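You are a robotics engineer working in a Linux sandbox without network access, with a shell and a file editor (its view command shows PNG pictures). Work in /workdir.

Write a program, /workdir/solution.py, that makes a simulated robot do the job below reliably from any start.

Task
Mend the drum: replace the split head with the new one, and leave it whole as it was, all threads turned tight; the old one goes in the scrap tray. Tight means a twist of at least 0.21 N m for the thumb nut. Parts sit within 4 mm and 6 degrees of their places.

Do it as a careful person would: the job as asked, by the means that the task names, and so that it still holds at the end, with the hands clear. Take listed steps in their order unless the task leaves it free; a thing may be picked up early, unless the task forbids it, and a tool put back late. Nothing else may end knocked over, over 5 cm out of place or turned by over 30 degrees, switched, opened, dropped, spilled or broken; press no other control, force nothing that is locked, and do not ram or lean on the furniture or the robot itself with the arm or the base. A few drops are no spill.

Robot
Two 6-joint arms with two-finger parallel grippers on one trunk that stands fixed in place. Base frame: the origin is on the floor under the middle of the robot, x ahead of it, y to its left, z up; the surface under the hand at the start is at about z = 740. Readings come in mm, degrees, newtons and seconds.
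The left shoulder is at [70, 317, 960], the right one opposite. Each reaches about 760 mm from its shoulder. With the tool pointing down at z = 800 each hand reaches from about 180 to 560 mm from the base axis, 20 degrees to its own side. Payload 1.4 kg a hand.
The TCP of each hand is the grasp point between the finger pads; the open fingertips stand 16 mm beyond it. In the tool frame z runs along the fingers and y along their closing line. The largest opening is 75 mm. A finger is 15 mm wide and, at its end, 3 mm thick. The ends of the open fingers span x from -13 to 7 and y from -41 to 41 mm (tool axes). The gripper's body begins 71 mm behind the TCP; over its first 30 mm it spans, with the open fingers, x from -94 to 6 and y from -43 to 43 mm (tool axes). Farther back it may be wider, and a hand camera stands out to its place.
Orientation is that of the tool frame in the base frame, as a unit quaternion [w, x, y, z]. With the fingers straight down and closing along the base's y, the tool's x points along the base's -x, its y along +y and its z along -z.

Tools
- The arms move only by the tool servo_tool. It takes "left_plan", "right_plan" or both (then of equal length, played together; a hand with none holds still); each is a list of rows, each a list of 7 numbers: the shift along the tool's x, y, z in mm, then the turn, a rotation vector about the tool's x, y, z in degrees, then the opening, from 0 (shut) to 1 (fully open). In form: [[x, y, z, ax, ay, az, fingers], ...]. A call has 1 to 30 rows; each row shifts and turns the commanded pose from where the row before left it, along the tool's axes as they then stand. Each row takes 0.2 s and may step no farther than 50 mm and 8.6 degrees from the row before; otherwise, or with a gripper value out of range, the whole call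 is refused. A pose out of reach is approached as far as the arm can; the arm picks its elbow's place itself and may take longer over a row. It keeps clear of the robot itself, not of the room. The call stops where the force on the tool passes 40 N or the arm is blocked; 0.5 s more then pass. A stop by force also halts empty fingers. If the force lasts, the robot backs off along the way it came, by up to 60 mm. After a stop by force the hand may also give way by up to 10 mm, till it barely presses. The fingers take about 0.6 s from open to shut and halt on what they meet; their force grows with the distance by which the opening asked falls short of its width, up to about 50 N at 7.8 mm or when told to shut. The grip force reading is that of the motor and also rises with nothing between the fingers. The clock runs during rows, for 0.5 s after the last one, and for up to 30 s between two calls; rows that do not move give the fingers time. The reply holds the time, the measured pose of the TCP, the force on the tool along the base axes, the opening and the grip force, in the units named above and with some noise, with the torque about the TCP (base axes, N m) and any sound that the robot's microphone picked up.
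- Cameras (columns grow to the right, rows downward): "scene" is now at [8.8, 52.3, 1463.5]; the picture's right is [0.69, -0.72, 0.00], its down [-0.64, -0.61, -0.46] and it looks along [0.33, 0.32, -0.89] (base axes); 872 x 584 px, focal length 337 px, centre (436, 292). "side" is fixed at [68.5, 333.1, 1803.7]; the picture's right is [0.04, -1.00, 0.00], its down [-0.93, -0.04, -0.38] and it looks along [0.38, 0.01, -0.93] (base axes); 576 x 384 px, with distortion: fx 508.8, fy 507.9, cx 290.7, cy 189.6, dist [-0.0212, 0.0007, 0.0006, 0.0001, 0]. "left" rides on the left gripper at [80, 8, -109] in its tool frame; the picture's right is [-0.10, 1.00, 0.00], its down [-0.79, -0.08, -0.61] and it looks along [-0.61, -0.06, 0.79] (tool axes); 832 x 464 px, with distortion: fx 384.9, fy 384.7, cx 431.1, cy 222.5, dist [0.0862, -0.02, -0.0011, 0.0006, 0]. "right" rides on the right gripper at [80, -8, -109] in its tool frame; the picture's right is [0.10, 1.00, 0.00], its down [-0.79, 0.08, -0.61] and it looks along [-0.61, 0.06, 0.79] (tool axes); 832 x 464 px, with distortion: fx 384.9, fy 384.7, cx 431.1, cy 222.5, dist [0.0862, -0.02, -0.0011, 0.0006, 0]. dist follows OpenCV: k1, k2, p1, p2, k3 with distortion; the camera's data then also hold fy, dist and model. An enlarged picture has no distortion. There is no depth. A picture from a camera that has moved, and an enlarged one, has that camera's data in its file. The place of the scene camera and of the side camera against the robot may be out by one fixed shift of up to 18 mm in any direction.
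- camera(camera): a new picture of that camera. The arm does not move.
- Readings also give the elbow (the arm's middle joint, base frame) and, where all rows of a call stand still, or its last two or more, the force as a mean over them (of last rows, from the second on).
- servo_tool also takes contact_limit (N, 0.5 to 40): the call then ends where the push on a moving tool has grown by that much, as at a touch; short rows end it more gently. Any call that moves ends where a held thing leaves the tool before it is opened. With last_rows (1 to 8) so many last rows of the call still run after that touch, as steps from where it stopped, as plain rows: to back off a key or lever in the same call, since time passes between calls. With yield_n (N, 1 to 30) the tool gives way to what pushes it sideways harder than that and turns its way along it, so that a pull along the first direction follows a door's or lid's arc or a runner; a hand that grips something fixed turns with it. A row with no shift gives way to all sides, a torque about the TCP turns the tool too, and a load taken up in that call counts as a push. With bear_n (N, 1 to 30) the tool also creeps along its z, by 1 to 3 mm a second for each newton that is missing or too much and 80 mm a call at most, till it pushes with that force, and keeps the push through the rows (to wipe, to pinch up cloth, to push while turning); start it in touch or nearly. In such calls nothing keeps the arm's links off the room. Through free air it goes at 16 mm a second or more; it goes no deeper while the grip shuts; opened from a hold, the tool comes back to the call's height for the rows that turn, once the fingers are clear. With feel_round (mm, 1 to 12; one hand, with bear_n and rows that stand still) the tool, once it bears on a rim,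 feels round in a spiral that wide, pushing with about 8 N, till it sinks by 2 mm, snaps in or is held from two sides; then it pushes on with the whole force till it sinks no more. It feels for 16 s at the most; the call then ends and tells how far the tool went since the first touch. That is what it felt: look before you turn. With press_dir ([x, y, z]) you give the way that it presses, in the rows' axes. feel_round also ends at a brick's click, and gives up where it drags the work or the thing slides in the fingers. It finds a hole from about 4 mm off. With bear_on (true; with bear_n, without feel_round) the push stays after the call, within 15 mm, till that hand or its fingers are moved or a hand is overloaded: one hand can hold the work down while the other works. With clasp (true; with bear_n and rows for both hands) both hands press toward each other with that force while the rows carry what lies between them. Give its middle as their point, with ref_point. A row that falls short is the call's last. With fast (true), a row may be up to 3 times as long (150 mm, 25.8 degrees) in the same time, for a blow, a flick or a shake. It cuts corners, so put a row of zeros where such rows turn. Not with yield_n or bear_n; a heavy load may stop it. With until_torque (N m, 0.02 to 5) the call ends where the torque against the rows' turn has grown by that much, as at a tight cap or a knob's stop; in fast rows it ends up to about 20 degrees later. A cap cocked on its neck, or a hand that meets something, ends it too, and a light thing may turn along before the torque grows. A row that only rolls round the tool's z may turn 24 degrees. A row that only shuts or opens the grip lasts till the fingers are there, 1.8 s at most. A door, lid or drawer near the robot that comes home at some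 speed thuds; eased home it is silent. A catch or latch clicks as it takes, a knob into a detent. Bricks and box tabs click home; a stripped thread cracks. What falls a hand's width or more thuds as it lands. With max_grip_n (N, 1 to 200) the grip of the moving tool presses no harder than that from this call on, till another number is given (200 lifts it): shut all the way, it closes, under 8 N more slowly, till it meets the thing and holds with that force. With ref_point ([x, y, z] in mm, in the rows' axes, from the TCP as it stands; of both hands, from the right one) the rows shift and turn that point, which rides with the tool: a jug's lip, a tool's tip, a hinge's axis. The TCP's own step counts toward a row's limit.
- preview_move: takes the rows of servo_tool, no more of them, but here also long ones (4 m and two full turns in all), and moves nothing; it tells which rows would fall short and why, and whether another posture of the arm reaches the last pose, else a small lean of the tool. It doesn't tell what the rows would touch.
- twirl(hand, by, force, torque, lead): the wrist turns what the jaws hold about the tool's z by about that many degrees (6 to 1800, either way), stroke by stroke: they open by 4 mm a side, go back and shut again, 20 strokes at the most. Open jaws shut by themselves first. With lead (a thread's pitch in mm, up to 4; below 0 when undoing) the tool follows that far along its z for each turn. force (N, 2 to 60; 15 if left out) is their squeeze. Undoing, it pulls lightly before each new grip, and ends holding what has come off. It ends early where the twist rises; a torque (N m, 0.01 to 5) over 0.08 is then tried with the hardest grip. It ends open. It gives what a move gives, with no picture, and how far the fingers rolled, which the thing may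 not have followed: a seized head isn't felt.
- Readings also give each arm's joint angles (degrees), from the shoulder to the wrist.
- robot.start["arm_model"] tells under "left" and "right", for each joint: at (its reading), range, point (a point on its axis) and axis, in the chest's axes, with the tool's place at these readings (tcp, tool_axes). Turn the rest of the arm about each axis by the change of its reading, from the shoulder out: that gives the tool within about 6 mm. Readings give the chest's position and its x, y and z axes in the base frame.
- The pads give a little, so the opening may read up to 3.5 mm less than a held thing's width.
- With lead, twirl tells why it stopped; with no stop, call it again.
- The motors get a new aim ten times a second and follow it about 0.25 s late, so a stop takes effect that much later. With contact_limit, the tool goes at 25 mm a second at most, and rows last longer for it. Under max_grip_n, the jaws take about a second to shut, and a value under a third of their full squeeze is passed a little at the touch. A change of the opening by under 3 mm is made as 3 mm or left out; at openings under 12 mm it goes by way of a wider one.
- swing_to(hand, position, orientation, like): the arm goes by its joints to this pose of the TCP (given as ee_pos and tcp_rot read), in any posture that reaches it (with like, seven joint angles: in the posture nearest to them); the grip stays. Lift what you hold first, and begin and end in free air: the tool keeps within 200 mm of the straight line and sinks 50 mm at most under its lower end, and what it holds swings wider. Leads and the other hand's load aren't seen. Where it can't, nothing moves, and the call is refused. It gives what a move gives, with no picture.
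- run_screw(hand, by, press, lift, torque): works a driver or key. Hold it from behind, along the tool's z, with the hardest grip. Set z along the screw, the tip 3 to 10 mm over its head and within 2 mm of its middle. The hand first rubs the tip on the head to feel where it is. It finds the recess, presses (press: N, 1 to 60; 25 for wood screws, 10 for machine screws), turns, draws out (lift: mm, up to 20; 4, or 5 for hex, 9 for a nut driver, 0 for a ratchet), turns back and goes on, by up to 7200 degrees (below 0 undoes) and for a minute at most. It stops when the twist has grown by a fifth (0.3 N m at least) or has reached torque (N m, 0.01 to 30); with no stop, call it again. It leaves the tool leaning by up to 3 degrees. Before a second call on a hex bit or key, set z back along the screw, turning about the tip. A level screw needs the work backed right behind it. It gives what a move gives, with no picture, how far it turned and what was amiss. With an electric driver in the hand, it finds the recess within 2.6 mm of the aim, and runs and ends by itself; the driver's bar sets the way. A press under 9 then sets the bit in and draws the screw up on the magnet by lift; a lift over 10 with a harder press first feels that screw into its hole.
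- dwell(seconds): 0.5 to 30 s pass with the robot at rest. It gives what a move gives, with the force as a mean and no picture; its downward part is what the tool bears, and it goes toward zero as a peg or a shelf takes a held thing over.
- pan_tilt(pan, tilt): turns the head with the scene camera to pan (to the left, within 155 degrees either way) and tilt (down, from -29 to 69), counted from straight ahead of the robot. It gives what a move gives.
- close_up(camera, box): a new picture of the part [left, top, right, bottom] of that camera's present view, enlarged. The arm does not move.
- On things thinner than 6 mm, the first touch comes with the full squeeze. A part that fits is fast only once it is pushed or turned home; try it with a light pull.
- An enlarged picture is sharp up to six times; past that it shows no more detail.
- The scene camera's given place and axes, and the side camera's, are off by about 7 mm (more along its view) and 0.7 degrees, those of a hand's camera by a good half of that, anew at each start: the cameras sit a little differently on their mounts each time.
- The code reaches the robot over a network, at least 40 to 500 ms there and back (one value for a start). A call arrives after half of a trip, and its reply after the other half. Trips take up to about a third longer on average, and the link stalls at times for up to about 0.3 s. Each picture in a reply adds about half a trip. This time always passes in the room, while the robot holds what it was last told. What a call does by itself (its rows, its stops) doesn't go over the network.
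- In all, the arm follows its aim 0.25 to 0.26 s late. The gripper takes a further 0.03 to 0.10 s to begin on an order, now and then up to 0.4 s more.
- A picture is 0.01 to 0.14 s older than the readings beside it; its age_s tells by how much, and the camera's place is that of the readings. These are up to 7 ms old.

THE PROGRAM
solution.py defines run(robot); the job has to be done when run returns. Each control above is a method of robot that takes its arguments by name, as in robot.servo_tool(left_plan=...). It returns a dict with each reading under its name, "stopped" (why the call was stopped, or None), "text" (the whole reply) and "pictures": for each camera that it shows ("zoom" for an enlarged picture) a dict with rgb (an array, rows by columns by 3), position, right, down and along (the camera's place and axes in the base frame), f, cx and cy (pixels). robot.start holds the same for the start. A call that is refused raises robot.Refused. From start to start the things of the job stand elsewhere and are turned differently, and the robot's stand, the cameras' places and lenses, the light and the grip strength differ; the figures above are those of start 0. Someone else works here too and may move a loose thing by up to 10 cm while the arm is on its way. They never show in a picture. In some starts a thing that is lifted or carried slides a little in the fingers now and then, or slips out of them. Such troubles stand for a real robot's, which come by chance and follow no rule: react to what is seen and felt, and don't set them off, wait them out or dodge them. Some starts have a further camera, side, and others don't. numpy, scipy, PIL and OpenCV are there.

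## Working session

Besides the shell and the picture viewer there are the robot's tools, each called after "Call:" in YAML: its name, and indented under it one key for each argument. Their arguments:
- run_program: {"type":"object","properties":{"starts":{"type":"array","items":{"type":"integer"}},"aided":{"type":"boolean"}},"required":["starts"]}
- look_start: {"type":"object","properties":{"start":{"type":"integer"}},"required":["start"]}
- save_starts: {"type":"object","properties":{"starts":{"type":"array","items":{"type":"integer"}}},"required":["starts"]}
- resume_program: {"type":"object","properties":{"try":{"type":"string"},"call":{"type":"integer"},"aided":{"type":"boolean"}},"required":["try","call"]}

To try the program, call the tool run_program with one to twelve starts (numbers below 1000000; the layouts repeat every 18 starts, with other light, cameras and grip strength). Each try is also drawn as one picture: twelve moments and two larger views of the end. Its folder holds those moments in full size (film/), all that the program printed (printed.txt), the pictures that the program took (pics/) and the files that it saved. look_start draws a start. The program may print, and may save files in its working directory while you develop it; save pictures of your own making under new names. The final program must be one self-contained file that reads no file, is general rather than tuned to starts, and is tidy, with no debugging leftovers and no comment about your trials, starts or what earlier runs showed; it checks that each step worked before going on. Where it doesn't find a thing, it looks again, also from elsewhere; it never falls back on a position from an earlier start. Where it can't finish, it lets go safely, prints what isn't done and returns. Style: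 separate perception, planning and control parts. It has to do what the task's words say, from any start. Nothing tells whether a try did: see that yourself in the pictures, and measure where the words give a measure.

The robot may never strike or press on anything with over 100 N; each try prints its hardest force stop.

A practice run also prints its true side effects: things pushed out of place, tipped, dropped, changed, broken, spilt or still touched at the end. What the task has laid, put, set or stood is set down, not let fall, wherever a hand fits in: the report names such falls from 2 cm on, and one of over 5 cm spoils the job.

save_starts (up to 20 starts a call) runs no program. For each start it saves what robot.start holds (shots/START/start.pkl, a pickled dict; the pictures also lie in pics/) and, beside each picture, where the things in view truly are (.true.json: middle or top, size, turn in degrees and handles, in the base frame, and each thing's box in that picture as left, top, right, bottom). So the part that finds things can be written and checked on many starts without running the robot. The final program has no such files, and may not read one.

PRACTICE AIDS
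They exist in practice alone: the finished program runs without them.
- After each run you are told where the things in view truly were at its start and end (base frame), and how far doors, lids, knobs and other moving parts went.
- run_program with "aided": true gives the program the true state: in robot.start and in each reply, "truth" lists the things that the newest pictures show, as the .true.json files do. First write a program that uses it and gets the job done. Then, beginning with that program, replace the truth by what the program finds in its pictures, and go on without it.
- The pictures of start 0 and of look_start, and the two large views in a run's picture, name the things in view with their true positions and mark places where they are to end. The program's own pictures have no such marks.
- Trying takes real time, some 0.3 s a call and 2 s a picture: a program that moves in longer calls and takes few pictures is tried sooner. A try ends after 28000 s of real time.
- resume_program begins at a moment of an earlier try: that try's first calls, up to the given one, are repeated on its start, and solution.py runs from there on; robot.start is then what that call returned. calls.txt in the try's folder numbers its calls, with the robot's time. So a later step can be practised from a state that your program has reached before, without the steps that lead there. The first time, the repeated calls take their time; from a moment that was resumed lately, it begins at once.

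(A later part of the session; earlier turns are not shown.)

```bash
cd /workdir && ls -la . src dev runs && cat build.sh && wc -l src/* dev/*
```

```text
.:
total 84
drwxr-xr-x  9 agent agent  4096 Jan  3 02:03 .
drwxr-xr-x 22 root  root   4096 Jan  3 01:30 ..
-rwxr-xr-x  1 agent agent   153 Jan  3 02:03 build.sh
drwxr-xr-x  2 agent agent  4096 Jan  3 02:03 dev
drwxr-xr-x  2 agent agent  4096 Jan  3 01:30 pics
drwxr-xr-x  7 agent agent  4096 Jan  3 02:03 runs
drwxr-xr-x 20 agent agent  4096 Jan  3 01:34 shots
-rw-r--r--  1 agent agent 41428 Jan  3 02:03 solution.py
drwxr-xr-x  2 agent agent  4096 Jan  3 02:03 src
drwxr-xr-x  3 agent agent  4096 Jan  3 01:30 start0
drwxr-xr-x  2 agent agent  4096 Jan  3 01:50 view

dev:
total 92
drwxr-xr-x 2 agent agent  4096 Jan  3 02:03 .
drwxr-xr-x 9 agent agent  4096 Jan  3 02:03 ..
-rw-r--r-- 1 agent agent  2121 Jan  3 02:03 devlib.py
-rw-r--r-- 1 agent agent  1057 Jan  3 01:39 e1.py
-rw-r--r-- 1 agent agent  1216 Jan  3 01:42 e2.py
-rw-r--r-- 1 agent agent   733 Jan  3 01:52 e3.py
-rw-r--r-- 1 agent agent  1171 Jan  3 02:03 e4.py
-rw-r--r-- 1 agent agent  2775 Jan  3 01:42 explib.py
-rw-r--r-- 1 agent agent  1846 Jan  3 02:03 explib2.py
-rw-r--r-- 1 agent agent  2684 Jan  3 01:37 kin.py
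-rw-r--r-- 1 agent agent  1641 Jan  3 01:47 model0.py
-rw-r--r-- 1 agent agent   590 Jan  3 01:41 mont.py
-rw-r--r-- 1 agent agent  1200 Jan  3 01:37 t1.py
-rw-r--r-- 1 agent agent  1417 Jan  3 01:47 t2.py
-rw-r--r-- 1 agent agent  1723 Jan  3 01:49 t3.py
-rw-r--r-- 1 agent agent  2862 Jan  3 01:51 t4.py
-rw-r--r-- 1 agent agent   759 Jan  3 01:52 t5.py
-rw-r--r-- 1 agent agent  3295 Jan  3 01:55 t6.py
-rw-r--r-- 1 agent agent   526 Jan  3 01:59 t7.py
-rw-r--r-- 1 agent agent  1163 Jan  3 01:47 tools.py
-rw-r--r-- 1 agent agent 10781 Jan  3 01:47 vis.py

runs:
total 28
drwxr-xr-x 7 agent agent 4096 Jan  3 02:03 .
drwxr-xr-x 9 agent agent 4096 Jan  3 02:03 ..
drwxr-xr-x 4 agent agent 4096 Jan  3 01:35 002_start0
drwxr-xr-x 4 agent agent 4096 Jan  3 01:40 003_start0
drwxr-xr-x 4 agent agent 4096 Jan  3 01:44 004_start0
drwxr-xr-x 4 agent agent 4096 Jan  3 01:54 005_start0
drwxr-xr-x 4 agent agent 4096 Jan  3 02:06 006_start0

src:
total 56
drwxr-xr-x 2 agent agent  4096 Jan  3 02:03 .
drwxr-xr-x 9 agent agent  4096 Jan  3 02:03 ..
-rw-r--r-- 1 agent agent  5724 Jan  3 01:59 00_geometry.py
-rw-r--r-- 1 agent agent 13145 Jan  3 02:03 10_edges.py
-rw-r--r-- 1 agent agent  5644 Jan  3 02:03 20_shapes.py
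-rw-r--r-- 1 agent agent  4911 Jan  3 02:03 30_estimate.py
-rw-r--r-- 1 agent agent  6866 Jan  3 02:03 50_arm.py
#!/bin/bash
# usage: build.sh [dev files...]
cd /workdir; cat src/*.py "$@" > solution.py; python3 -c "import ast;ast.parse(open('solution.py').read())"
  168 src/00_geometry.py
  266 src/10_edges.py
  140 src/20_shapes.py
  106 src/30_estimate.py
  135 src/50_arm.py
   39 dev/devlib.py
   21 dev/e1.py
   26 dev/e2.py
   18 dev/e3.py
   20 dev/e4.py
   61 dev/explib.py
   29 dev/explib2.py
   63 dev/kin.py
   21 dev/model0.py
   10 dev/mont.py
   30 dev/t1.py
   27 dev/t2.py
   34 dev/t3.py
   50 dev/t4.py
   14 dev/t5.py
   50 dev/t6.py
   10 dev/t7.py
   21 dev/tools.py
  220 dev/vis.py
 1579 total
```

```bash
cd /workdir && cat src/00_geometry.py src/10_edges.py
```

```text
import cv2
import numpy as np
from scipy.spatial.transform import Rotation

# ======================================================================================
# Geometry (mm and degrees; poses are 4 x 4 matrices)
# ======================================================================================

UP = np.array([0.0, 0.0, 1.0])


def unit(v):
    v = np.asarray(v, float)
    return v / np.linalg.norm(v)


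def rotvec(v):
    return cv2.Rodrigues(np.radians(np.asarray(v, float)))[0]


def logrot(R):
    return Rotation.from_matrix(R).as_rotvec(degrees=True)


def ortho(R):
    u, _, vt = np.linalg.svd(R)
    return u @ vt


def pose(R, p):
    T = np.eye(4)
    T[:3, :3], T[:3, 3] = R, p
    return T


def shift(x=0.0, y=0.0, z=0.0):
    return pose(np.eye(3), (x, y, z))


def turn(x=0.0, y=0.0, z=0.0):
    return pose(rotvec((x, y, z)), 0)


def upright(x, y, z, yaw=0.0):
    return pose(rotvec((0, 0, yaw)), (x, y, z))


def inv(T):
    return pose(T[:3, :3].T, -T[:3, :3].T @ T[:3, 3])


def apply(T, P):
    return np.asarray(P, float) @ T[:3, :3].T + T[:3, 3]


def twist(x):
    return pose(rotvec(x[3:6]), x[:3])


def untwist(T):
    return np.r_[T[:3, 3], logrot(T[:3, :3])]


def between(A, B, share):
    return A @ twist(share * untwist(inv(A) @ B))


def heading(v):
    return np.degrees(np.arctan2(v[1], v[0]))


def direction(yaw):
    return np.array([np.cos(np.radians(yaw)), np.sin(np.radians(yaw)), 0.0])


def wrap(angle, period=360.0):
    return (angle + period / 2) % period - period / 2


def tilt_of(T):
    return np.degrees(np.arccos(np.clip(T[2, 2], -1, 1)))


def flat_distance(a, b):
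    return float(np.hypot(a[0] - b[0], a[1] - b[1]))


def tool_turn(azimuth, lean=0.0, roll=0.0):
    """Fingers down with the camera on the side away from azimuth; lean tips the fingers toward azimuth."""
    return turn(z=azimuth) @ turn(y=-lean) @ turn(y=180) @ turn(z=roll)


def axis_rot(axis, angle):
    """Rotation matrices about a coordinate axis for an array of angles in radians."""
    angle = np.asarray(angle, float)
    R = np.zeros(angle.shape + (3, 3))
    i, j = (axis + 1) % 3, (axis + 2) % 3
    R[..., axis, axis] = 1
    R[..., i, i] = R[..., j, j] = np.cos(angle)
    R[..., j, i] = np.sin(angle)
    R[..., i, j] = -np.sin(angle)
    return R


class Kinematics:
    """Closed-form kinematics of one arm: a turntable, three parallel joints and a two-joint wrist.
    Joint values count from the posture with the upper arm upright and the hand pointing straight ahead."""

    ZERO = np.array([0, 0, 90, 0, 90, 0.0])

    def __init__(self, start, side):
        model = start["arm_model"][side]
        moving = [i for i, (lo, hi) in enumerate(model["range"]) if hi > lo]
        chest = np.array(start["chest position"])
        T, points, axes = np.eye(4), [], []
        for i, zero in zip(moving, self.ZERO):
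            point, axis = np.array(model["point"][i]) + chest, unit(model["axis"][i])
            points.append(apply(T, point))
            axes.append(T[:3, :3] @ axis)
            R = rotvec(axis * (zero - model["at"][i]))
            T = T @ pose(R, point - R @ point)
        tcp = apply(T, np.array(model["tcp"]) + chest)
        sign = np.sign([axes[i][k] for i, k in enumerate((2, 1, 1, 1, 2, 0))])
        ends = (np.array(model["range"])[moving] - self.ZERO[:, None]) * sign[:, None]
        self.lo, self.hi = ends.min(1), ends.max(1)
        plane = np.array([1.0, 0, 1])
        wrist = np.array([points[4][0], points[0][1], points[3][2]])
        self.base = np.array([points[0][0], points[0][1], points[1][2]])
        self.links = [(b - a) * plane for a, b in zip([self.base, *points[1:4]], [*points[1:4], wrist])]
        self.tool = pose(rotvec((0, 90, 0)), (tcp - wrist) * plane)

    def frames(self, q):
        """Shoulder, elbow, first wrist joint and wrist centre, and the tool's pose, for rows of joint values."""
        a = np.radians(q)
        table = axis_rot(2, a[..., 0])
        points, p = [], self.base
        for i, link in enumerate(self.links):
            R = table @ axis_rot(1, a[..., 1:i + 1].sum(-1))
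            p = p + R @ link
            points.append(p)
        T = np.zeros(a.shape[:-1] + (4, 4))
        T[..., :3, :3], T[..., :3, 3], T[..., 3, 3] = R @ axis_rot(2, a[..., 4]) @ axis_rot(0, a[..., 5]), p, 1
        return points, T @ self.tool

    def forward(self, q):
        return self.frames(q)[1]

    def inverse(self, T):
        """Elbow-up joint values for tool poses; not a number where the wrist is out of reach."""
        W = T @ inv(self.tool)
        p = W[..., :3, 3] - self.base
        q0 = np.arctan2(p[..., 1], p[..., 0])
        R = axis_rot(2, -q0) @ W[..., :3, :3]
        pitch = np.arctan2(-R[..., 2, 0], R[..., 0, 0])
        q4 = np.arcsin(np.clip(R[..., 1, 0], -1, 1))
        q5 = np.arctan2(-R[..., 1, 2], R[..., 1, 1])
        shoulder, upper, fore, hand = (complex(link[0], -link[2]) for link in self.links)
        goal = np.hypot(p[..., 0], p[..., 1]) - 1j * p[..., 2] - shoulder - hand * np.exp(1j * pitch)
        cos = (np.abs(goal) ** 2 - abs(upper) ** 2 - abs(fore) ** 2) / (2 * abs(upper) * abs(fore))
        bend = np.arccos(np.where(np.abs(cos) <= 1, cos, np.nan))
        q2 = bend - np.angle(fore / upper)
        q1 = np.angle(goal / upper) - np.angle(abs(upper) + abs(fore) * np.exp(1j * bend))
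        return wrap(np.degrees(np.stack([q0, q1, q2, pitch - q1 - q2, q4, q5], -1)))

    def margin(self, q):
        """Degrees to the nearest joint limit or to the stretched elbow; negative if out of reach."""
        room = np.minimum(np.minimum(q - self.lo, self.hi - q).min(-1), q[..., 2] + 62)
        return np.where(np.isnan(room), -90.0, room)


# ======================================================================================
# Perception: fitting the edges of known shapes to a picture
# ======================================================================================

class Picture:
    """One camera picture with its lens, prepared for edge searches."""

    def __init__(self, data):
        self.rgb = np.asarray(data["rgb"])
        self.h, self.w = self.rgb.shape[:2]
        self.f = np.array([data["f"], data.get("fy", data["f"])], float)
        self.c = np.array([data["cx"], data["cy"]], float) - 0.5
        self.dist = np.array(data.get("dist", np.zeros(5)), float)
        self.pose = pose(ortho(np.column_stack([data["right"], data["down"], data["along"]])), data["position"])
        self.tone = cv2.GaussianBlur(np.log(self.rgb.astype(np.float32) + 40), (0, 0), 0.8)
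        self.blocked = np.zeros((self.h, self.w), np.uint8)
        self._maps = {}

    def project(self, P):
        z = np.maximum(P[..., 2], 1.0)
        x, y = np.clip(P[..., 0] / z, -9, 9), np.clip(P[..., 1] / z, -9, 9)
        k1, k2, p1, p2 = self.dist[:4]
        r2 = np.minimum(x * x + y * y, 2.0)
        k = 1 + k1 * r2 + k2 * r2 * r2
        u = x * k + 2 * p1 * x * y + p2 * (r2 + 2 * x * x)
        v = y * k + 2 * p2 * x * y + p1 * (r2 + 2 * y * y)
        return np.stack([u, v], -1) * self.f + self.c

    def rays(self, px):
        K = np.array([[self.f[0], 0, self.c[0]], [0, self.f[1], self.c[1]], [0, 0, 1]])
        xy = cv2.undistortPoints(np.asarray(px, float).reshape(-1, 1, 2), K, self.dist)[:, 0]
        return np.column_stack([xy, np.ones(len(xy))])

    def block(self, points, grow=4):
        """Exclude the convex hull of camera-frame points from all searches."""
        hull = cv2.convexHull(np.rint(self.project(points)).astype(np.int32))
        cv2.fillConvexPoly(self.blocked, hull, 1)
        cv2.polylines(self.blocked, [hull], True, 1, 2 * int(grow * self.f[0] / 385) + 1)

    def free(self, px, margin=3):
        ok = (px > margin).all(1) & (px[:, 0] < self.w - 1 - margin) & (px[:, 1] < self.h - 1 - margin)
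        i = np.rint(px[ok]).astype(int)
        ok[ok] = self.blocked[i[:, 1], i[:, 0]] == 0
        return ok

    @staticmethod
    def sample(image, px):
        px = px.astype(np.float32)
        return cv2.remap(image, px[..., 0], px[..., 1], cv2.INTER_LINEAR, borderMode=cv2.BORDER_REPLICATE)

    def edge_profile(self, px, normal, signed, reach):
        """Edge strength at whole-pixel steps along each normal; signed edges must brighten along it."""
        steps = np.arange(-reach - 1, reach + 2)
        line = px[:, None] + steps[None, :, None] * normal[:, None]
        side = 1.5 * normal[:, None, ::-1] * [1, -1]
        tone = sum(self.sample(self.tone, line + k * side) for k in (-1, 0, 1)) / 3
        g = (tone[:, 2:] - tone[:, :-2]) / 2
        return np.where(signed[:, None], np.maximum(g.mean(-1), 0), np.sqrt((g * g).mean(-1)))

    def edge_maps(self, cell):
        """Coarse maps of edge strength, one for each of 16 directions, tolerant to shifts of one cell."""
        if cell not in self._maps:
            grey = cv2.GaussianBlur(self.tone.mean(-1), (0, 0), 0.7)
            gx, gy = cv2.Sobel(grey, cv2.CV_32F, 1, 0) / 8, cv2.Sobel(grey, cv2.CV_32F, 0, 1) / 8
            size = np.hypot(gx, gy) + 1e-6
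            strength = size / (size + 0.04) * (self.blocked == 0) * (size > 0.012)
            angle = np.arctan2(gy, gx) * np.float32(8 / np.pi)
            maps = []
            for k in range(16):
                m = strength * np.maximum(1.3 - np.abs(wrap(angle - k, 16)), 0).clip(0, 1)
                m = cv2.dilate(m.astype(np.float32), np.ones((cell | 1, cell | 1), np.uint8))
                maps.append(cv2.GaussianBlur(m, (0, 0), cell / 2)[::cell, ::cell])
            self._maps[cell] = np.array(maps)
        return self._maps[cell]


def edge_rows(P, tangent, dark=None, tag=0):
    """Edge samples as rows: point, tangent, direction of the darker side (zero if unknown), tag."""
    out = np.zeros((len(P), 10))
    out[:, :3], out[:, 3:6], out[:, 9] = P, tangent, tag
    if dark is not None:
        out[:, 6:9] = dark
    return out


def moved_rows(T, rows):
    R = T[:3, :3].T
    return np.hstack([apply(T, rows[:, :3]), rows[:, 3:6] @ R, rows[:, 6:9] @ R, rows[:, 9:]])


def circle(r, z, step=3.0, dark=None, tag=0):
    """Samples of a level circle; dark is the (radial, vertical) direction of its darker side."""
    a = np.linspace(0, 2 * np.pi, max(8, int(2 * np.pi * r / step)), endpoint=False)
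    out = np.column_stack([np.cos(a), np.sin(a), 0 * a])
    side = None if dark is None else dark[0] * out + dark[1] * UP
    return edge_rows(r * out + z * UP, np.column_stack([-out[:, 1], out[:, 0], 0 * a]), side, tag)


def polyline(points, step=2.0, dark=None, tag=0):
    points, rows = np.array(points, float), []
    for a, b in zip(points[:-1], points[1:]):
        n = max(1, int(np.linalg.norm(b - a) / step))
        rows.append(edge_rows(a + ((np.arange(n) + 0.5) / n)[:, None] * (b - a), unit(b - a), dark, tag))
    return np.vstack(rows)


def outline(profile, eye, step=2.0, dark=0, tag=0, ends=(True, True)):
    """Silhouette of a convex turned body, given as (radius, height) from the bottom up; dark=1: darker inside."""
    profile = np.array(profile, float)
    d = np.diff(profile, axis=0)
    normals = np.vstack([[0, -1], np.column_stack([d[:, 1], -d[:, 0]]), [0, 1]])
    rows = [np.zeros((0, 10))]
    for i, (r, z) in enumerate(profile):
        if (i > 0 or ends[0]) and (i < len(profile) - 1 or ends[1]):
            c = circle(r, z, step, tag=tag)
            away = c[:, :2] @ eye[:2] / r - r
            facing = [n[0] * away + n[1] * (eye[2] - z) > 0 for n in normals[i:i + 2]]
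            rows.append(c[facing[0] != facing[1]])
    for (r0, z0), (r1, z1), n in zip(profile[:-1], profile[1:], normals[1:-1]):
        cos = (r0 - n[1] * (eye[2] - z0) / n[0]) / max(np.hypot(*eye[:2]), 1e-6)
        if abs(cos) < 1:
            for way in (-1, 1):
                u = direction(heading(eye) + way * np.degrees(np.arccos(cos)))
                rows.append(polyline([r0 * u + z0 * UP, r1 * u + z1 * UP], step, tag=tag))
    rows = np.vstack(rows)
    rows[:, 6:9] = dark * (profile[:, 1].mean() * UP - rows[:, :3]) / 10
    return rows


def behind_cylinder(P, eye, r, z0, z1, hollow=False):
    d = eye - P
    a = np.maximum((d[:, :2] ** 2).sum(1), 1e-9)
    b = (P[:, :2] * d[:, :2]).sum(1) / a
    disc = b * b - ((P[:, :2] ** 2).sum(1) - r * r) / a
    root = np.sqrt(np.maximum(disc, 0))
    t0, t1 = -b - root, -b + root
    dz = np.where(np.abs(d[:, 2]) < 1e-6, 1e-6, d[:, 2])
    s0, s1 = (z0 - P[:, 2]) / dz, (z1 - P[:, 2]) / dz
    s0, s1 = np.maximum(np.minimum(s0, s1), 0), np.minimum(np.maximum(s0, s1), 1)
    if hollow:
        return (disc > 0) & (((t0 > s0) & (t0 < s1)) | ((t1 > s0) & (t1 < s1)))
    return (disc > 0) & (np.maximum(t0, s0) < np.minimum(t1, s1))


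def behind_box(P, eye, lo, hi):
    d = np.where(np.abs(eye - P) < 1e-6, 1e-6, eye - P)
    s0, s1 = (lo - P) / d, (hi - P) / d
    return np.maximum(np.minimum(s0, s1).max(1), 0) < np.minimum(np.maximum(s0, s1).min(1), 1)


def visible_edges(pic, shape, T, others=()):
    """Unhidden edge samples of a shape at T; others are (shape, pose) in the way, all in the camera's frame."""
    eye = inv(T)[:3, 3]
    rows = shape.edges(eye)
    P = apply(T, rows[:, :3])
    rows = rows[pic.free(pic.project(P)) & (P[:, 2] > 25)]
    rows = rows[~shape.hides(rows[:, :3], eye)]
    for other, at in others:
        rows = rows[~other.hides(apply(inv(at) @ T, rows[:, :3]), inv(at)[:3, 3])]
    P = apply(T, rows[:, :3])
    px = pic.project(P)
    tangent = pic.project(P + 0.1 * rows[:, 3:6] @ T[:3, :3].T) - px
    normal = tangent[:, ::-1] * [1, -1] / np.maximum(np.linalg.norm(tangent, axis=1, keepdims=True), 1e-9)
    toward_dark = ((pic.project(P + 0.1 * rows[:, 6:9] @ T[:3, :3].T) - px) * normal).sum(1)
    normal[toward_dark > 0] *= -1
    return rows, px, normal, rows[:, 6:9].any(1)


def match_edges(pic, px, normal, signed, reach):
    """For each sample the offset of the likeliest edge along its normal, and a weight from 0 to 1."""
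    g = pic.edge_profile(px, normal, signed, reach + 1)
    left, mid, right = g[:, :-2], g[:, 1:-1], g[:, 2:]
    steps = np.arange(-reach, reach + 1)
    strength = np.where((mid >= left) & (mid > right) & (mid > 0.012), mid / (mid + 0.04), 0)
    best = np.argmax(strength * np.exp(-(steps / (0.9 * reach)) ** 2), axis=1)
    i = np.arange(len(px))
    a, b, c = left[i, best], mid[i, best], right[i, best]
    return steps[best] + np.clip(0.5 * (a - c) / np.minimum(a - 2 * b + c, -1e-9), -0.5, 0.5), strength[i, best]


def edge_jacobian(pic, T, points, px, normal):
    P = apply(T, points)
    grad = np.column_stack([((pic.project(P + 0.05 * axis) - px) * normal).sum(1) / 0.05 for axis in T[:3, :3].T])
    return np.hstack([grad, np.cross(points, grad) * np.pi / 180])


class Fit:
    """A fitted pose with its information matrix and how well each edge sample was matched."""

    def __init__(self, T, info=None, tags=(), hits=(), surprise=0.0):
        self.T, self.surprise = T, surprise
        self.info = np.zeros((6, 6)) if info is None else info
        self.tags, self.hits = np.asarray(tags), np.asarray(hits)
        self.count, self.found = len(self.hits), float(self.hits.sum())
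        self.support = self.found / max(self.count, 1)
        self.merit = self.found / (self.count + 15) * np.exp(-surprise / 400)

    def support_of(self, *tags):
        hits = self.hits[np.isin(self.tags, tags)]
        return float(hits.sum()) / (len(hits) + 2)


def refine(pic, shape, T, prior, prior_info, reaches, others=()):
    """Robust Gauss-Newton fit of a pose to the picture's edges, held by a prior."""
    for reach in reaches:
        rows, px, normal, signed = visible_edges(pic, shape, T, others)
        if len(rows) < 8:
            return Fit(T)
        offset, strength = match_edges(pic, px, normal, signed, reach)
        J = edge_jacobian(pic, T, rows[:, :3], px, normal)
        x, off = np.zeros(6), untwist(inv(prior) @ T)
        scale = max(0.8, reach / 4)
        for widen in (2.0, 1.4, 1.0, 1.0):
            w = strength / (1 + ((offset - J @ x) / (scale * widen)) ** 2) ** 2 / (1.5 * scale) ** 2
            info = J.T @ (J * w[:, None])
            x = np.linalg.solve(info + prior_info, J.T @ (w * offset) - prior_info @ off)
        T = T @ twist(x)
    hits = strength * np.exp(-((offset - J @ x) / 1.5) ** 2)
    return Fit(T, info, rows[:, 9], hits, (off + x) @ prior_info @ (off + x))


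def best_shifts(pic, shape, T, radius, cell, others):
    """(score, pose) for the two shifts of the shape's picture, within radius pixels, that match best."""
    rows, px, normal, signed = visible_edges(pic, shape, T, others)
    if len(rows) < 8:
        return []
    n = int(radius / cell) + 1
    maps = np.pad(pic.edge_maps(cell), ((0, 0), (n + 1, n + 1), (n + 1, n + 1)))
    way = np.rint(np.arctan2(normal[:, 1], normal[:, 0]) * 8 / np.pi).astype(int) % 16
    score = np.zeros((2 * n + 1, 2 * n + 1), np.float32)
    for (u, v), k, one_way in zip(np.rint(px / cell).astype(int) + 1, way, signed):
        window = np.s_[v:v + 2 * n + 1, u:u + 2 * n + 1]
        score += maps[k][window] if one_way else 0.6 * np.maximum(maps[k][window], maps[k - 8][window])
    peaks = np.argwhere(score >= cv2.dilate(score, np.ones((5, 5), np.uint8)))
    peaks = peaks[np.argsort(-score[peaks[:, 0], peaks[:, 1]])[:2]]
    middle, distance = px.mean(0), np.linalg.norm(apply(T, rows[:, :3].mean(0)))
    out = []
    for v, u in peaks:
        a, b = (unit(r) for r in pic.rays([middle, middle + cell * np.array([u - n, v - n])]))
        out.append((score[v, u] / (len(rows) + 15), shift(*(distance * (b - a))) @ T))
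    return out


def locate(pic, shape, guess, cov, others=()):
    """The pose of a shape in the camera's frame, searched as widely as the guess's covariance asks for."""
    prior_info = np.linalg.inv(cov)
    rows, px, normal, _ = visible_edges(pic, shape, guess, others)
    if len(rows) < 8:
        return Fit(guess)
    J = edge_jacobian(pic, guess, rows[:, :3], px, normal)
    spread = np.sqrt(np.percentile(((J @ cov) * J).sum(1), 90))
    fits = [refine(pic, shape, guess, guess, prior_info, reaches, others) for reaches in ((10, 7, 5, 3, 3), (4, 3, 3))]
    if spread > 3:
        rng = np.random.default_rng(0)
        draws = rng.multivariate_normal(np.zeros(6), cov, int(np.clip(spread, 6, 30)))
        cell = int(np.clip(spread / 3, 2, 5))
        starts = []
        for x in [np.zeros(6), *draws]:
            starts += best_shifts(pic, shape, guess @ twist(x), min(3 * spread, 150), cell, others)
        starts.sort(key=lambda start: -start[0])
        reaches = (12, 9, 6, 4, 3, 3) if cell > 3 else (6, 4, 3, 3)
        fits += [refine(pic, shape, T, guess, prior_info, reaches, others) for _, T in starts[:6]]
    best = max(fits, key=lambda fit: fit.merit)
    return refine(pic, shape, best.T, guess, prior_info, (4, 3, 3), others)
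```

```bash
cd /workdir && cat src/20_shapes.py src/30_estimate.py src/50_arm.py
```

```text
# ======================================================================================
# Perception: the shapes of the parts
# ======================================================================================

TABLE = 740.0
ROD_CIRCLE, ROD_TOP = 99.0, 86.0
HEAD_SEAT, HOOP_SEAT, NUT_SEAT = 60.8, 68.8, 71.8       # undersides of the parts above the table
HEAD_RADIUS, HEAD_HEIGHT = 84.5, 16.0
HOOP_WALL, HOOP_HEIGHT = 82.6, 24.0
NUT_HEIGHT, KNOB_RADIUS, KNOB_FOOT = 37.2, 14.1, 23.3
RIM, FLANGE, EAR, KNOB, BARREL, FILM, RING, ROD, LUG, SHELL = range(10)
QUARTERS = [turn(z=90 * i) for i in range(4)]


class Group:
    """Shapes that move as one; the muted ones only hide the others."""

    def __init__(self, parts, muted=()):
        self.parts, self.muted = list(parts), list(muted)

    def edges(self, eye):
        return np.vstack([moved_rows(T, shape.edges(apply(inv(T), eye))) for shape, T in self.parts])

    def hides(self, P, eye):
        hidden = np.zeros(len(P), bool)
        for shape, T in self.parts + self.muted:
            hidden |= shape.hides(apply(inv(T), P), apply(inv(T), eye))
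        return hidden


class Nut:
    """Thumb nut; the origin is the middle of the barrel's open end."""

    def edges(self, eye):
        r = KNOB_RADIUS
        knob = [(r - 1, KNOB_FOOT), (r, KNOB_FOOT + 1), (r, NUT_HEIGHT - 2.1), (r - 2.1, NUT_HEIGHT)]
        return np.vstack([outline(knob, eye, 1.5, dark=1, tag=KNOB),
                          outline([(6.6, 0), (6.6, KNOB_FOOT)], eye, 1.5, tag=BARREL, ends=(True, False))])

    def hides(self, P, eye):
        return (behind_cylinder(P, eye, 13.2, KNOB_FOOT + 0.5, NUT_HEIGHT - 1.5)
                | behind_cylinder(P, eye, 6.2, 0.3, KNOB_FOOT))


class Hoop:
    """Hoop with four ears; the origin is the middle of its underside."""

    def __init__(self):
        ear = polyline([(89, -10, 3), (109, -10, 3), (109, 10, 3), (89, 10, 3)], tag=EAR)
        self.rows = np.vstack([circle(81.1, HOOP_HEIGHT, dark=(1, 0), tag=RIM),
                               circle(84.1, HOOP_HEIGHT, dark=(-1, 0), tag=RIM),
                               circle(89, 3, 5, tag=FLANGE), circle(89, 0, 5, tag=FLANGE),
                               *(moved_rows(T, ear) for T in QUARTERS)])

    def edges(self, eye):
        return self.rows

    def hides(self, P, eye):
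        hidden = np.zeros(len(P), bool)
        for r, z0, z1 in ((81.6, 0, 23.5), (83.6, 0, 23.5), (86, 0.4, 2.6), (88.4, 0.4, 2.6)):
            hidden |= behind_cylinder(P, eye, r, z0, z1, hollow=True)
        for T in QUARTERS:
            hidden |= behind_box(apply(T, P), apply(T, eye), (85, -9.6, 0.4), (108.6, 9.6, 2.6))
        return hidden


class Head:
    """Drum head: a film over a ring; the origin is the middle of the ring's underside."""

    def __init__(self):
        self.rows = np.vstack([circle(78.9, HEAD_HEIGHT, dark=(1, -1), tag=FILM),
                               circle(HEAD_RADIUS, 8, 4, tag=RING), circle(HEAD_RADIUS, 0, 4, tag=RING)])

    def edges(self, eye):
        return self.rows

    def hides(self, P, eye):
        return behind_cylinder(P, eye, 78.4, 1, HEAD_HEIGHT - 0.3) | behind_cylinder(P, eye, 84, 0.3, 7.7)


class Shell:
    """Drum shell with its foot, lugs and rods; the origin is on the table under its middle."""

    def edges(self, eye):
        rows = [circle(84, 0, 5, dark=(-1, 0), tag=SHELL)]
        for T in QUARTERS:
            at = T @ shift(ROD_CIRCLE)
            rows.append(moved_rows(at, outline([(3, 46), (3, ROD_TOP)], apply(inv(at), eye), tag=ROD, ends=(False, True))))
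        return np.vstack(rows)

    def hides(self, P, eye):
        hidden = behind_cylinder(P, eye, 75.5, 0, 74.5) | behind_cylinder(P, eye, 83.5, 0.3, 5)
        for T in QUARTERS:
            hidden |= behind_box(apply(T, P), apply(T, eye), (76, -6.5, 24), (105, 6.5, 44))
        return hidden


class Fingers:
    """Both fingers at an opening, in the tool's frame."""

    SECTIONS = ((16, -5, 2.7), (1.5, -18, 5.2), (-11, -27, 7.4), (-48, -62, 22.4), (-62, -94, 22.8))  # z, -x end, thickness

    def __init__(self, width):
        self.half = width / 2

    def edges(self, eye):
        rows = []
        for s in (-1, 1):
            back = [(6, s * (self.half + t), z) for z, _, t in self.SECTIONS[:4]]
            face = [(x, s * self.half, z) for z, x in ((16, 6), (16, -5), (1.5, -18))]
            rows += [polyline(back, 1.0, dark=(0, -s, 0)), polyline(face, 1.5, dark=(0, s, 0)),
                     polyline([(6, s * self.half, 16), back[0]], 0.4, dark=(0, 0, -1), tag=1)]
        return np.vstack(rows)

    def hides(self, P, eye):
        return np.zeros(len(P), bool)

    def hulls(self):
        """Convex pieces that together hold the fingers and the gripper's body."""
        out = [np.array([(x, y, z) for x in (6, -94) for y in (-62, 62) for z in (-61, -85)], float)]
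        for s in (-1, 1):
            corners = [[(x, s * (self.half + y), z) for x in (6, x0) for y in (0, t)] for z, x0, t in self.SECTIONS]
            out += [np.array(a + b, float) for a, b in zip(corners[:-1], corners[1:])]
        return out


NUT, HOOP, HEAD, BARE_SHELL = Nut(), Hoop(), Head(), Shell()


def rod_pose(i, height=0.0):
    return QUARTERS[i] @ shift(ROD_CIRCLE, 0, height)


def drum_shape(head=True, hoop=True, nuts=(), unsure=()):
    """The drum with the parts that are on it; unsure parts (shape, pose) only hide the others."""
    parts = [(BARE_SHELL, np.eye(4))] + [(NUT, rod_pose(i, NUT_SEAT)) for i in nuts]
    parts += [(HEAD, shift(z=HEAD_SEAT))] * head + [(HOOP, shift(z=HOOP_SEAT))] * hoop
    return Group(parts, unsure)


# ======================================================================================
# Perception: where the hands and the things truly are
# ======================================================================================

class Estimator:
    """Kalman filter over each arm's errors and the places (x, y, yaw) of things that stand level.
    An arm's errors: joint offsets, a shift and turn of its base, of its hand, and the joints' play."""

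    JOINTS, BASE, HAND, PLAY, SIZE = slice(0, 6), slice(6, 12), slice(12, 18), slice(18, 24), 24
    PLAY_SIZE = np.array([0.1, 0.04, 0.04, 0.08, 0.08, 0.08])
    PRIOR = np.r_[1.5, 1.5, 1.5, 4, 4, 3, 6, 6, 6, 1.2, 1.2, 1, 4, 4, 4, 1.5, 1.5, 2, PLAY_SIZE]
    PICTURE_NOISE = np.diag(np.array([0.12, 0.12, 0.12, 0.05, 0.05, 0.05]) ** 2)

    def __init__(self):
        self.x, self.P = np.zeros(0), np.zeros((0, 0))
        self.slots, self.kin = {}, {}

    def _slot(self, name, value, sigma):
        if name not in self.slots:
            self.slots[name] = np.arange(len(self.x), len(self.x) + len(value))
            self.x, self.P = np.pad(self.x, (0, len(value))), np.pad(self.P, (0, len(value)))
        i = self.slots[name]
        self.x[i], self.P[i], self.P[:, i] = value, 0, 0
        self.P[i, i] = np.square(sigma)

    def add_arm(self, side, kin):
        """The errors are large in angle but leave the fingertips near their read place, which ties them together."""
        self.kin[side] = kin
        self._slot(side, np.zeros(self.SIZE), self.PRIOR)
        q, i = np.array([0, 25, -10, 70, 0, 0.0]), self.slots[side]
        H = self._jacobian(lambda x: self.tool(side, q, x), self.x, i)[:3]
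        gain = self.P @ H.T @ np.linalg.inv(H @ self.P @ H.T + 10 ** 2 * np.eye(3))
        self.P -= gain @ H @ self.P

    def put(self, name, T, sigma=(10, 10, 5)):
        self._slot(name, [T[0, 3], T[1, 3], heading(T[:, 0])], sigma)

    def doubt(self, name, mm, degrees):
        i = self.slots[name]
        self.P[i, i] += np.square([mm, mm, degrees])

    def place(self, name, height=0.0, x=None):
        px, py, yaw = (self.x if x is None else x)[self.slots[name]]
        return upright(px, py, TABLE + height, yaw)

    def _errors(self, side, x=None):
        e = (self.x if x is None else x)[self.slots[side]]
        at = shift(*self.kin[side].base)
        return e[self.JOINTS] + e[self.PLAY], at @ twist(e[self.BASE]) @ inv(at), twist(e[self.HAND])

    def tool(self, side, q, x=None):
        """True tool pose at read joint values."""
        offsets, base, hand = self._errors(side, x)
        return base @ self.kin[side].forward(q + offsets) @ hand

    def joints(self, side, T):
        """Read joint values that put the tool truly at T."""
        offsets, base, hand = self._errors(side)
        return self.kin[side].inverse(inv(base) @ T @ inv(hand)) - offsets

    def arm_moved(self, side, change):
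        """The play in a joint is forgotten as the joint moves, and the other errors drift a little."""
        i = self.slots[side]
        keep = np.exp(-np.abs(change) / 3.0)
        play = i[self.PLAY]
        self.x[play] *= keep
        self.P[play] *= keep[:, None]
        self.P[:, play] *= keep
        self.P[play, play] += self.PLAY_SIZE ** 2 * (1 - keep ** 2)
        self.P[i[self.JOINTS], i[self.JOINTS]] += 0.02 ** 2 * min(np.abs(change).max() / 45, 1)

    @staticmethod
    def _jacobian(function, x, indices):
        H, back = np.zeros((6, len(x))), inv(function(x))
        for i in indices:
            step = x.copy()
            step[i] += 0.01
            D = back @ function(step)
            H[:, i] = np.r_[D[:3, 3], np.degrees([D[2, 1], D[0, 2], D[1, 0]])] / 0.01
        return H

    def _view(self, side, q, mount, name, height):
        def seen(x):
            return inv(self.tool(side, q, x) @ mount) @ self.place(name, height, x)
        return seen, np.r_[self.slots[side], self.slots[name]]

    def expect(self, side, q, mount, name, height=0.0):
        """Pose and covariance of a thing in the frame of a hand's camera."""
        seen, indices = self._view(side, q, mount, name, height)
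        H = self._jacobian(seen, self.x, indices)
        return seen(self.x), H @ self.P @ H.T + self.PICTURE_NOISE

    def observe(self, side, q, mount, name, height, fit):
        """Take in a fit that was made with expect's result as its prior."""
        seen, indices = self._view(side, q, mount, name, height)
        x = self.x
        for _ in range(3):
            H = self._jacobian(seen, x, indices)
            precision = np.linalg.inv(H @ self.P @ H.T + self.PICTURE_NOISE)
            gain = self.P @ H.T @ precision
            x = self.x + gain @ (untwist(inv(seen(x)) @ fit.T) + H @ (x - self.x))
        self.x = x
        self.P = self.P - gain @ H @ self.P + gain @ np.linalg.inv(fit.info + precision) @ gain.T
        self.P = (self.P + self.P.T) / 2


# ======================================================================================
# Control: one arm
# ======================================================================================

class Arm:
    """Moves a hand to true poses: it undoes the estimated errors and leads each joint by its friction."""

    FRICTION = np.array([0.25, 0.6, 0.7, 0.4, 0.35, 0.35])
    SAG = np.array([0, -0.12, 0, 0, 0, 0])
    FULL_WIDTH = 75.0

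    def __init__(self, robot, side, estimator):
        self.robot, self.side, self.estimator = robot, side, estimator
        self.kin = Kinematics(robot.start, side)
        estimator.add_arm(side, self.kin)
        self.q = None
        self._read(robot.start)
        self.command, self.aim, self.way = self.q.copy(), self.q.copy(), np.zeros(6)
        self.opening = self.width
        self.given_mounts = [inv(self.kin.forward(self.q)) @ Picture(robot.start["pictures"][side]).pose]
        self.mount = self.given_mounts[0]

    def _read(self, reply):
        name = self.side + "_"
        R = Rotation.from_quat(reply[name + "tcp_rot"], scalar_first=True).as_matrix()
        q = self.kin.inverse(pose(R, reply[name + "ee_pos"]))
        if self.q is not None:
            self.estimator.arm_moved(self.side, q - self.q)
        self.q, self.reply = q, reply
        self.force = np.array(reply.get(name + "mean force", reply[name + "force"]))
        self.torque = np.array(reply[name + "torque"])
        self.width = reply[name + "grip_width"]

    @property
    def tool(self):
        return self.estimator.tool(self.side, self.q)

    @property
    def camera(self):
        return self.tool @ self.mount

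    def joints(self, T):
        return self.estimator.joints(self.side, T)

    def reaches(self, T, margin=2.0):
        return self.kin.margin(self.joints(T)) > margin

    def picture(self, box=None, masked=True):
        """A picture from the hand's camera, and the joint values at that moment."""
        if box is None:
            pic = Picture(self.robot.camera(camera=self.side)["pictures"][self.side])
        else:
            pic = Picture(self.robot.close_up(camera=self.side, box=[int(v) for v in box])["pictures"]["zoom"])
        first = self.given_mounts[0]
        self.given_mounts.append(inv(self.kin.forward(self.q)) @ pic.pose)
        given = first @ twist(np.median([untwist(inv(first) @ T) for T in self.given_mounts], axis=0))
        self.q = self.kin.inverse(pic.pose @ inv(given))
        if masked:
            for hull in Fingers(self.width).hulls():
                pic.block(apply(inv(self.mount), hull))
        return pic

    def _send(self, commands, openings, **options):
        """Play commanded joint values as rows; returns why the robot stopped early, or None."""
        most = 3.0 if options.get("fast") else 1.0
        rows, ends, at = [], [], self.kin.forward(self.command)
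        for q, opening in zip(commands, openings):
            goal = self.kin.forward(q)
            step = untwist(inv(at) @ goal)
            count = int(max(np.linalg.norm(step[:3]) / 49, np.linalg.norm(step[3:]) / 8.5) / most) + 1
            for k in range(count, 0, -1):
                step = untwist(inv(at) @ goal) / k
                at = at @ twist(step)
                rows.append([*np.round(step, 4).tolist(), float(np.clip(opening / self.FULL_WIDTH, 0, 1))])
                ends.append((at, opening))
        for i in range(0, len(rows), 30):
            self._read(self.robot.servo_tool(**{self.side + "_plan": rows[i:i + 30]}, **options))
            at, self.opening = ends[min(i + 30, len(rows)) - 1]
            self.command = self.kin.inverse(at)
            if self.reply["stopped"]:
                self.command, self.aim = self.q + self.SAG + self.way * self.FRICTION, self.q.copy()
                return self.reply["stopped"]
        return None

    def play(self, path, openings=None, **options):
        """Follow read joint values, each joint led by its friction in the way that it is going."""
        commands = []
        for q in path:
            change = q - self.aim
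            self.way = np.where(np.abs(change) > 0.03, np.sign(change), self.way)
            self.aim = np.where(np.abs(change) > 0.03, q, self.aim)
            commands.append(q + self.SAG + self.way * self.FRICTION)
        return self._send(commands, [self.opening] * len(path) if openings is None else openings, **options)

    def glide(self, T, step=25.0, angle=6.0, rest=1, **options):
        """Go straight to a true pose."""
        start = self.estimator.tool(self.side, self.aim)
        move = untwist(inv(start) @ T)
        count = int(max(np.linalg.norm(move[:3]) / step, np.linalg.norm(move[3:]) / angle)) + 1
        path = self.joints(np.array([between(start, T, (k + 1) / count) for k in range(count)]))
        return self.play([*path, *[path[-1]] * rest], **options)

    def swing(self, goal, step=35.0, angle=7.5, rest=1, opening=None):
        """Go by the joints to read joint values, starting and ending gently."""
        poses = self.kin.forward(np.linspace(self.aim, goal, 9))
        moves = np.array([untwist(inv(a) @ b) for a, b in zip(poses[:-1], poses[1:])])
        count = int(8 * max(np.linalg.norm(moves[:, :3], axis=1).max() / step,
                            np.linalg.norm(moves[:, 3:], axis=1).max() / angle)) + 2
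        speed = np.minimum(np.minimum(np.arange(count), np.arange(count)[::-1]) + 1, 2.0)
        path = [self.aim + share * (goal - self.aim) for share in np.cumsum(speed) / speed.sum()] + [goal] * rest
        return self.play(path, None if opening is None else [opening] * len(path))

    def settle(self, T, tolerance=0.5, tries=5):
        """Nudge the joints that stick short of a true pose; returns the distance that is left."""
        for _ in range(tries):
            goal = self.joints(T)
            miss = untwist(inv(self.tool) @ T)
            if np.linalg.norm(miss[:3]) < tolerance and np.linalg.norm(miss[3:]) < max(0.6, tolerance):
                break
            error = goal - self.q
            lead = np.clip(self.command - self.q - self.SAG, -2 * self.FRICTION, 2 * self.FRICTION)
            way = np.sign(error)
            lead_wanted = way * np.maximum(lead * way, 0.75 * self.FRICTION)
            nudge = np.abs(error) > np.array([0.04, 0.06, 0.06, 0.08, 0.08, 0.15])
            self.way, self.aim = np.where(nudge, way, self.way), goal
            command = np.where(nudge, goal + self.SAG + lead_wanted, self.command)
            self._send([command] * 2, [self.opening] * 2)
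        return float(np.linalg.norm(self.tool[:3, 3] - T[:3, 3]))

    def grip(self, opening, **options):
        """Set the fingers' opening in mm with the arm at rest; returns the width that they reach."""
        self._send([self.command] * 2, [opening] * 2, **options)
        return self.width
```

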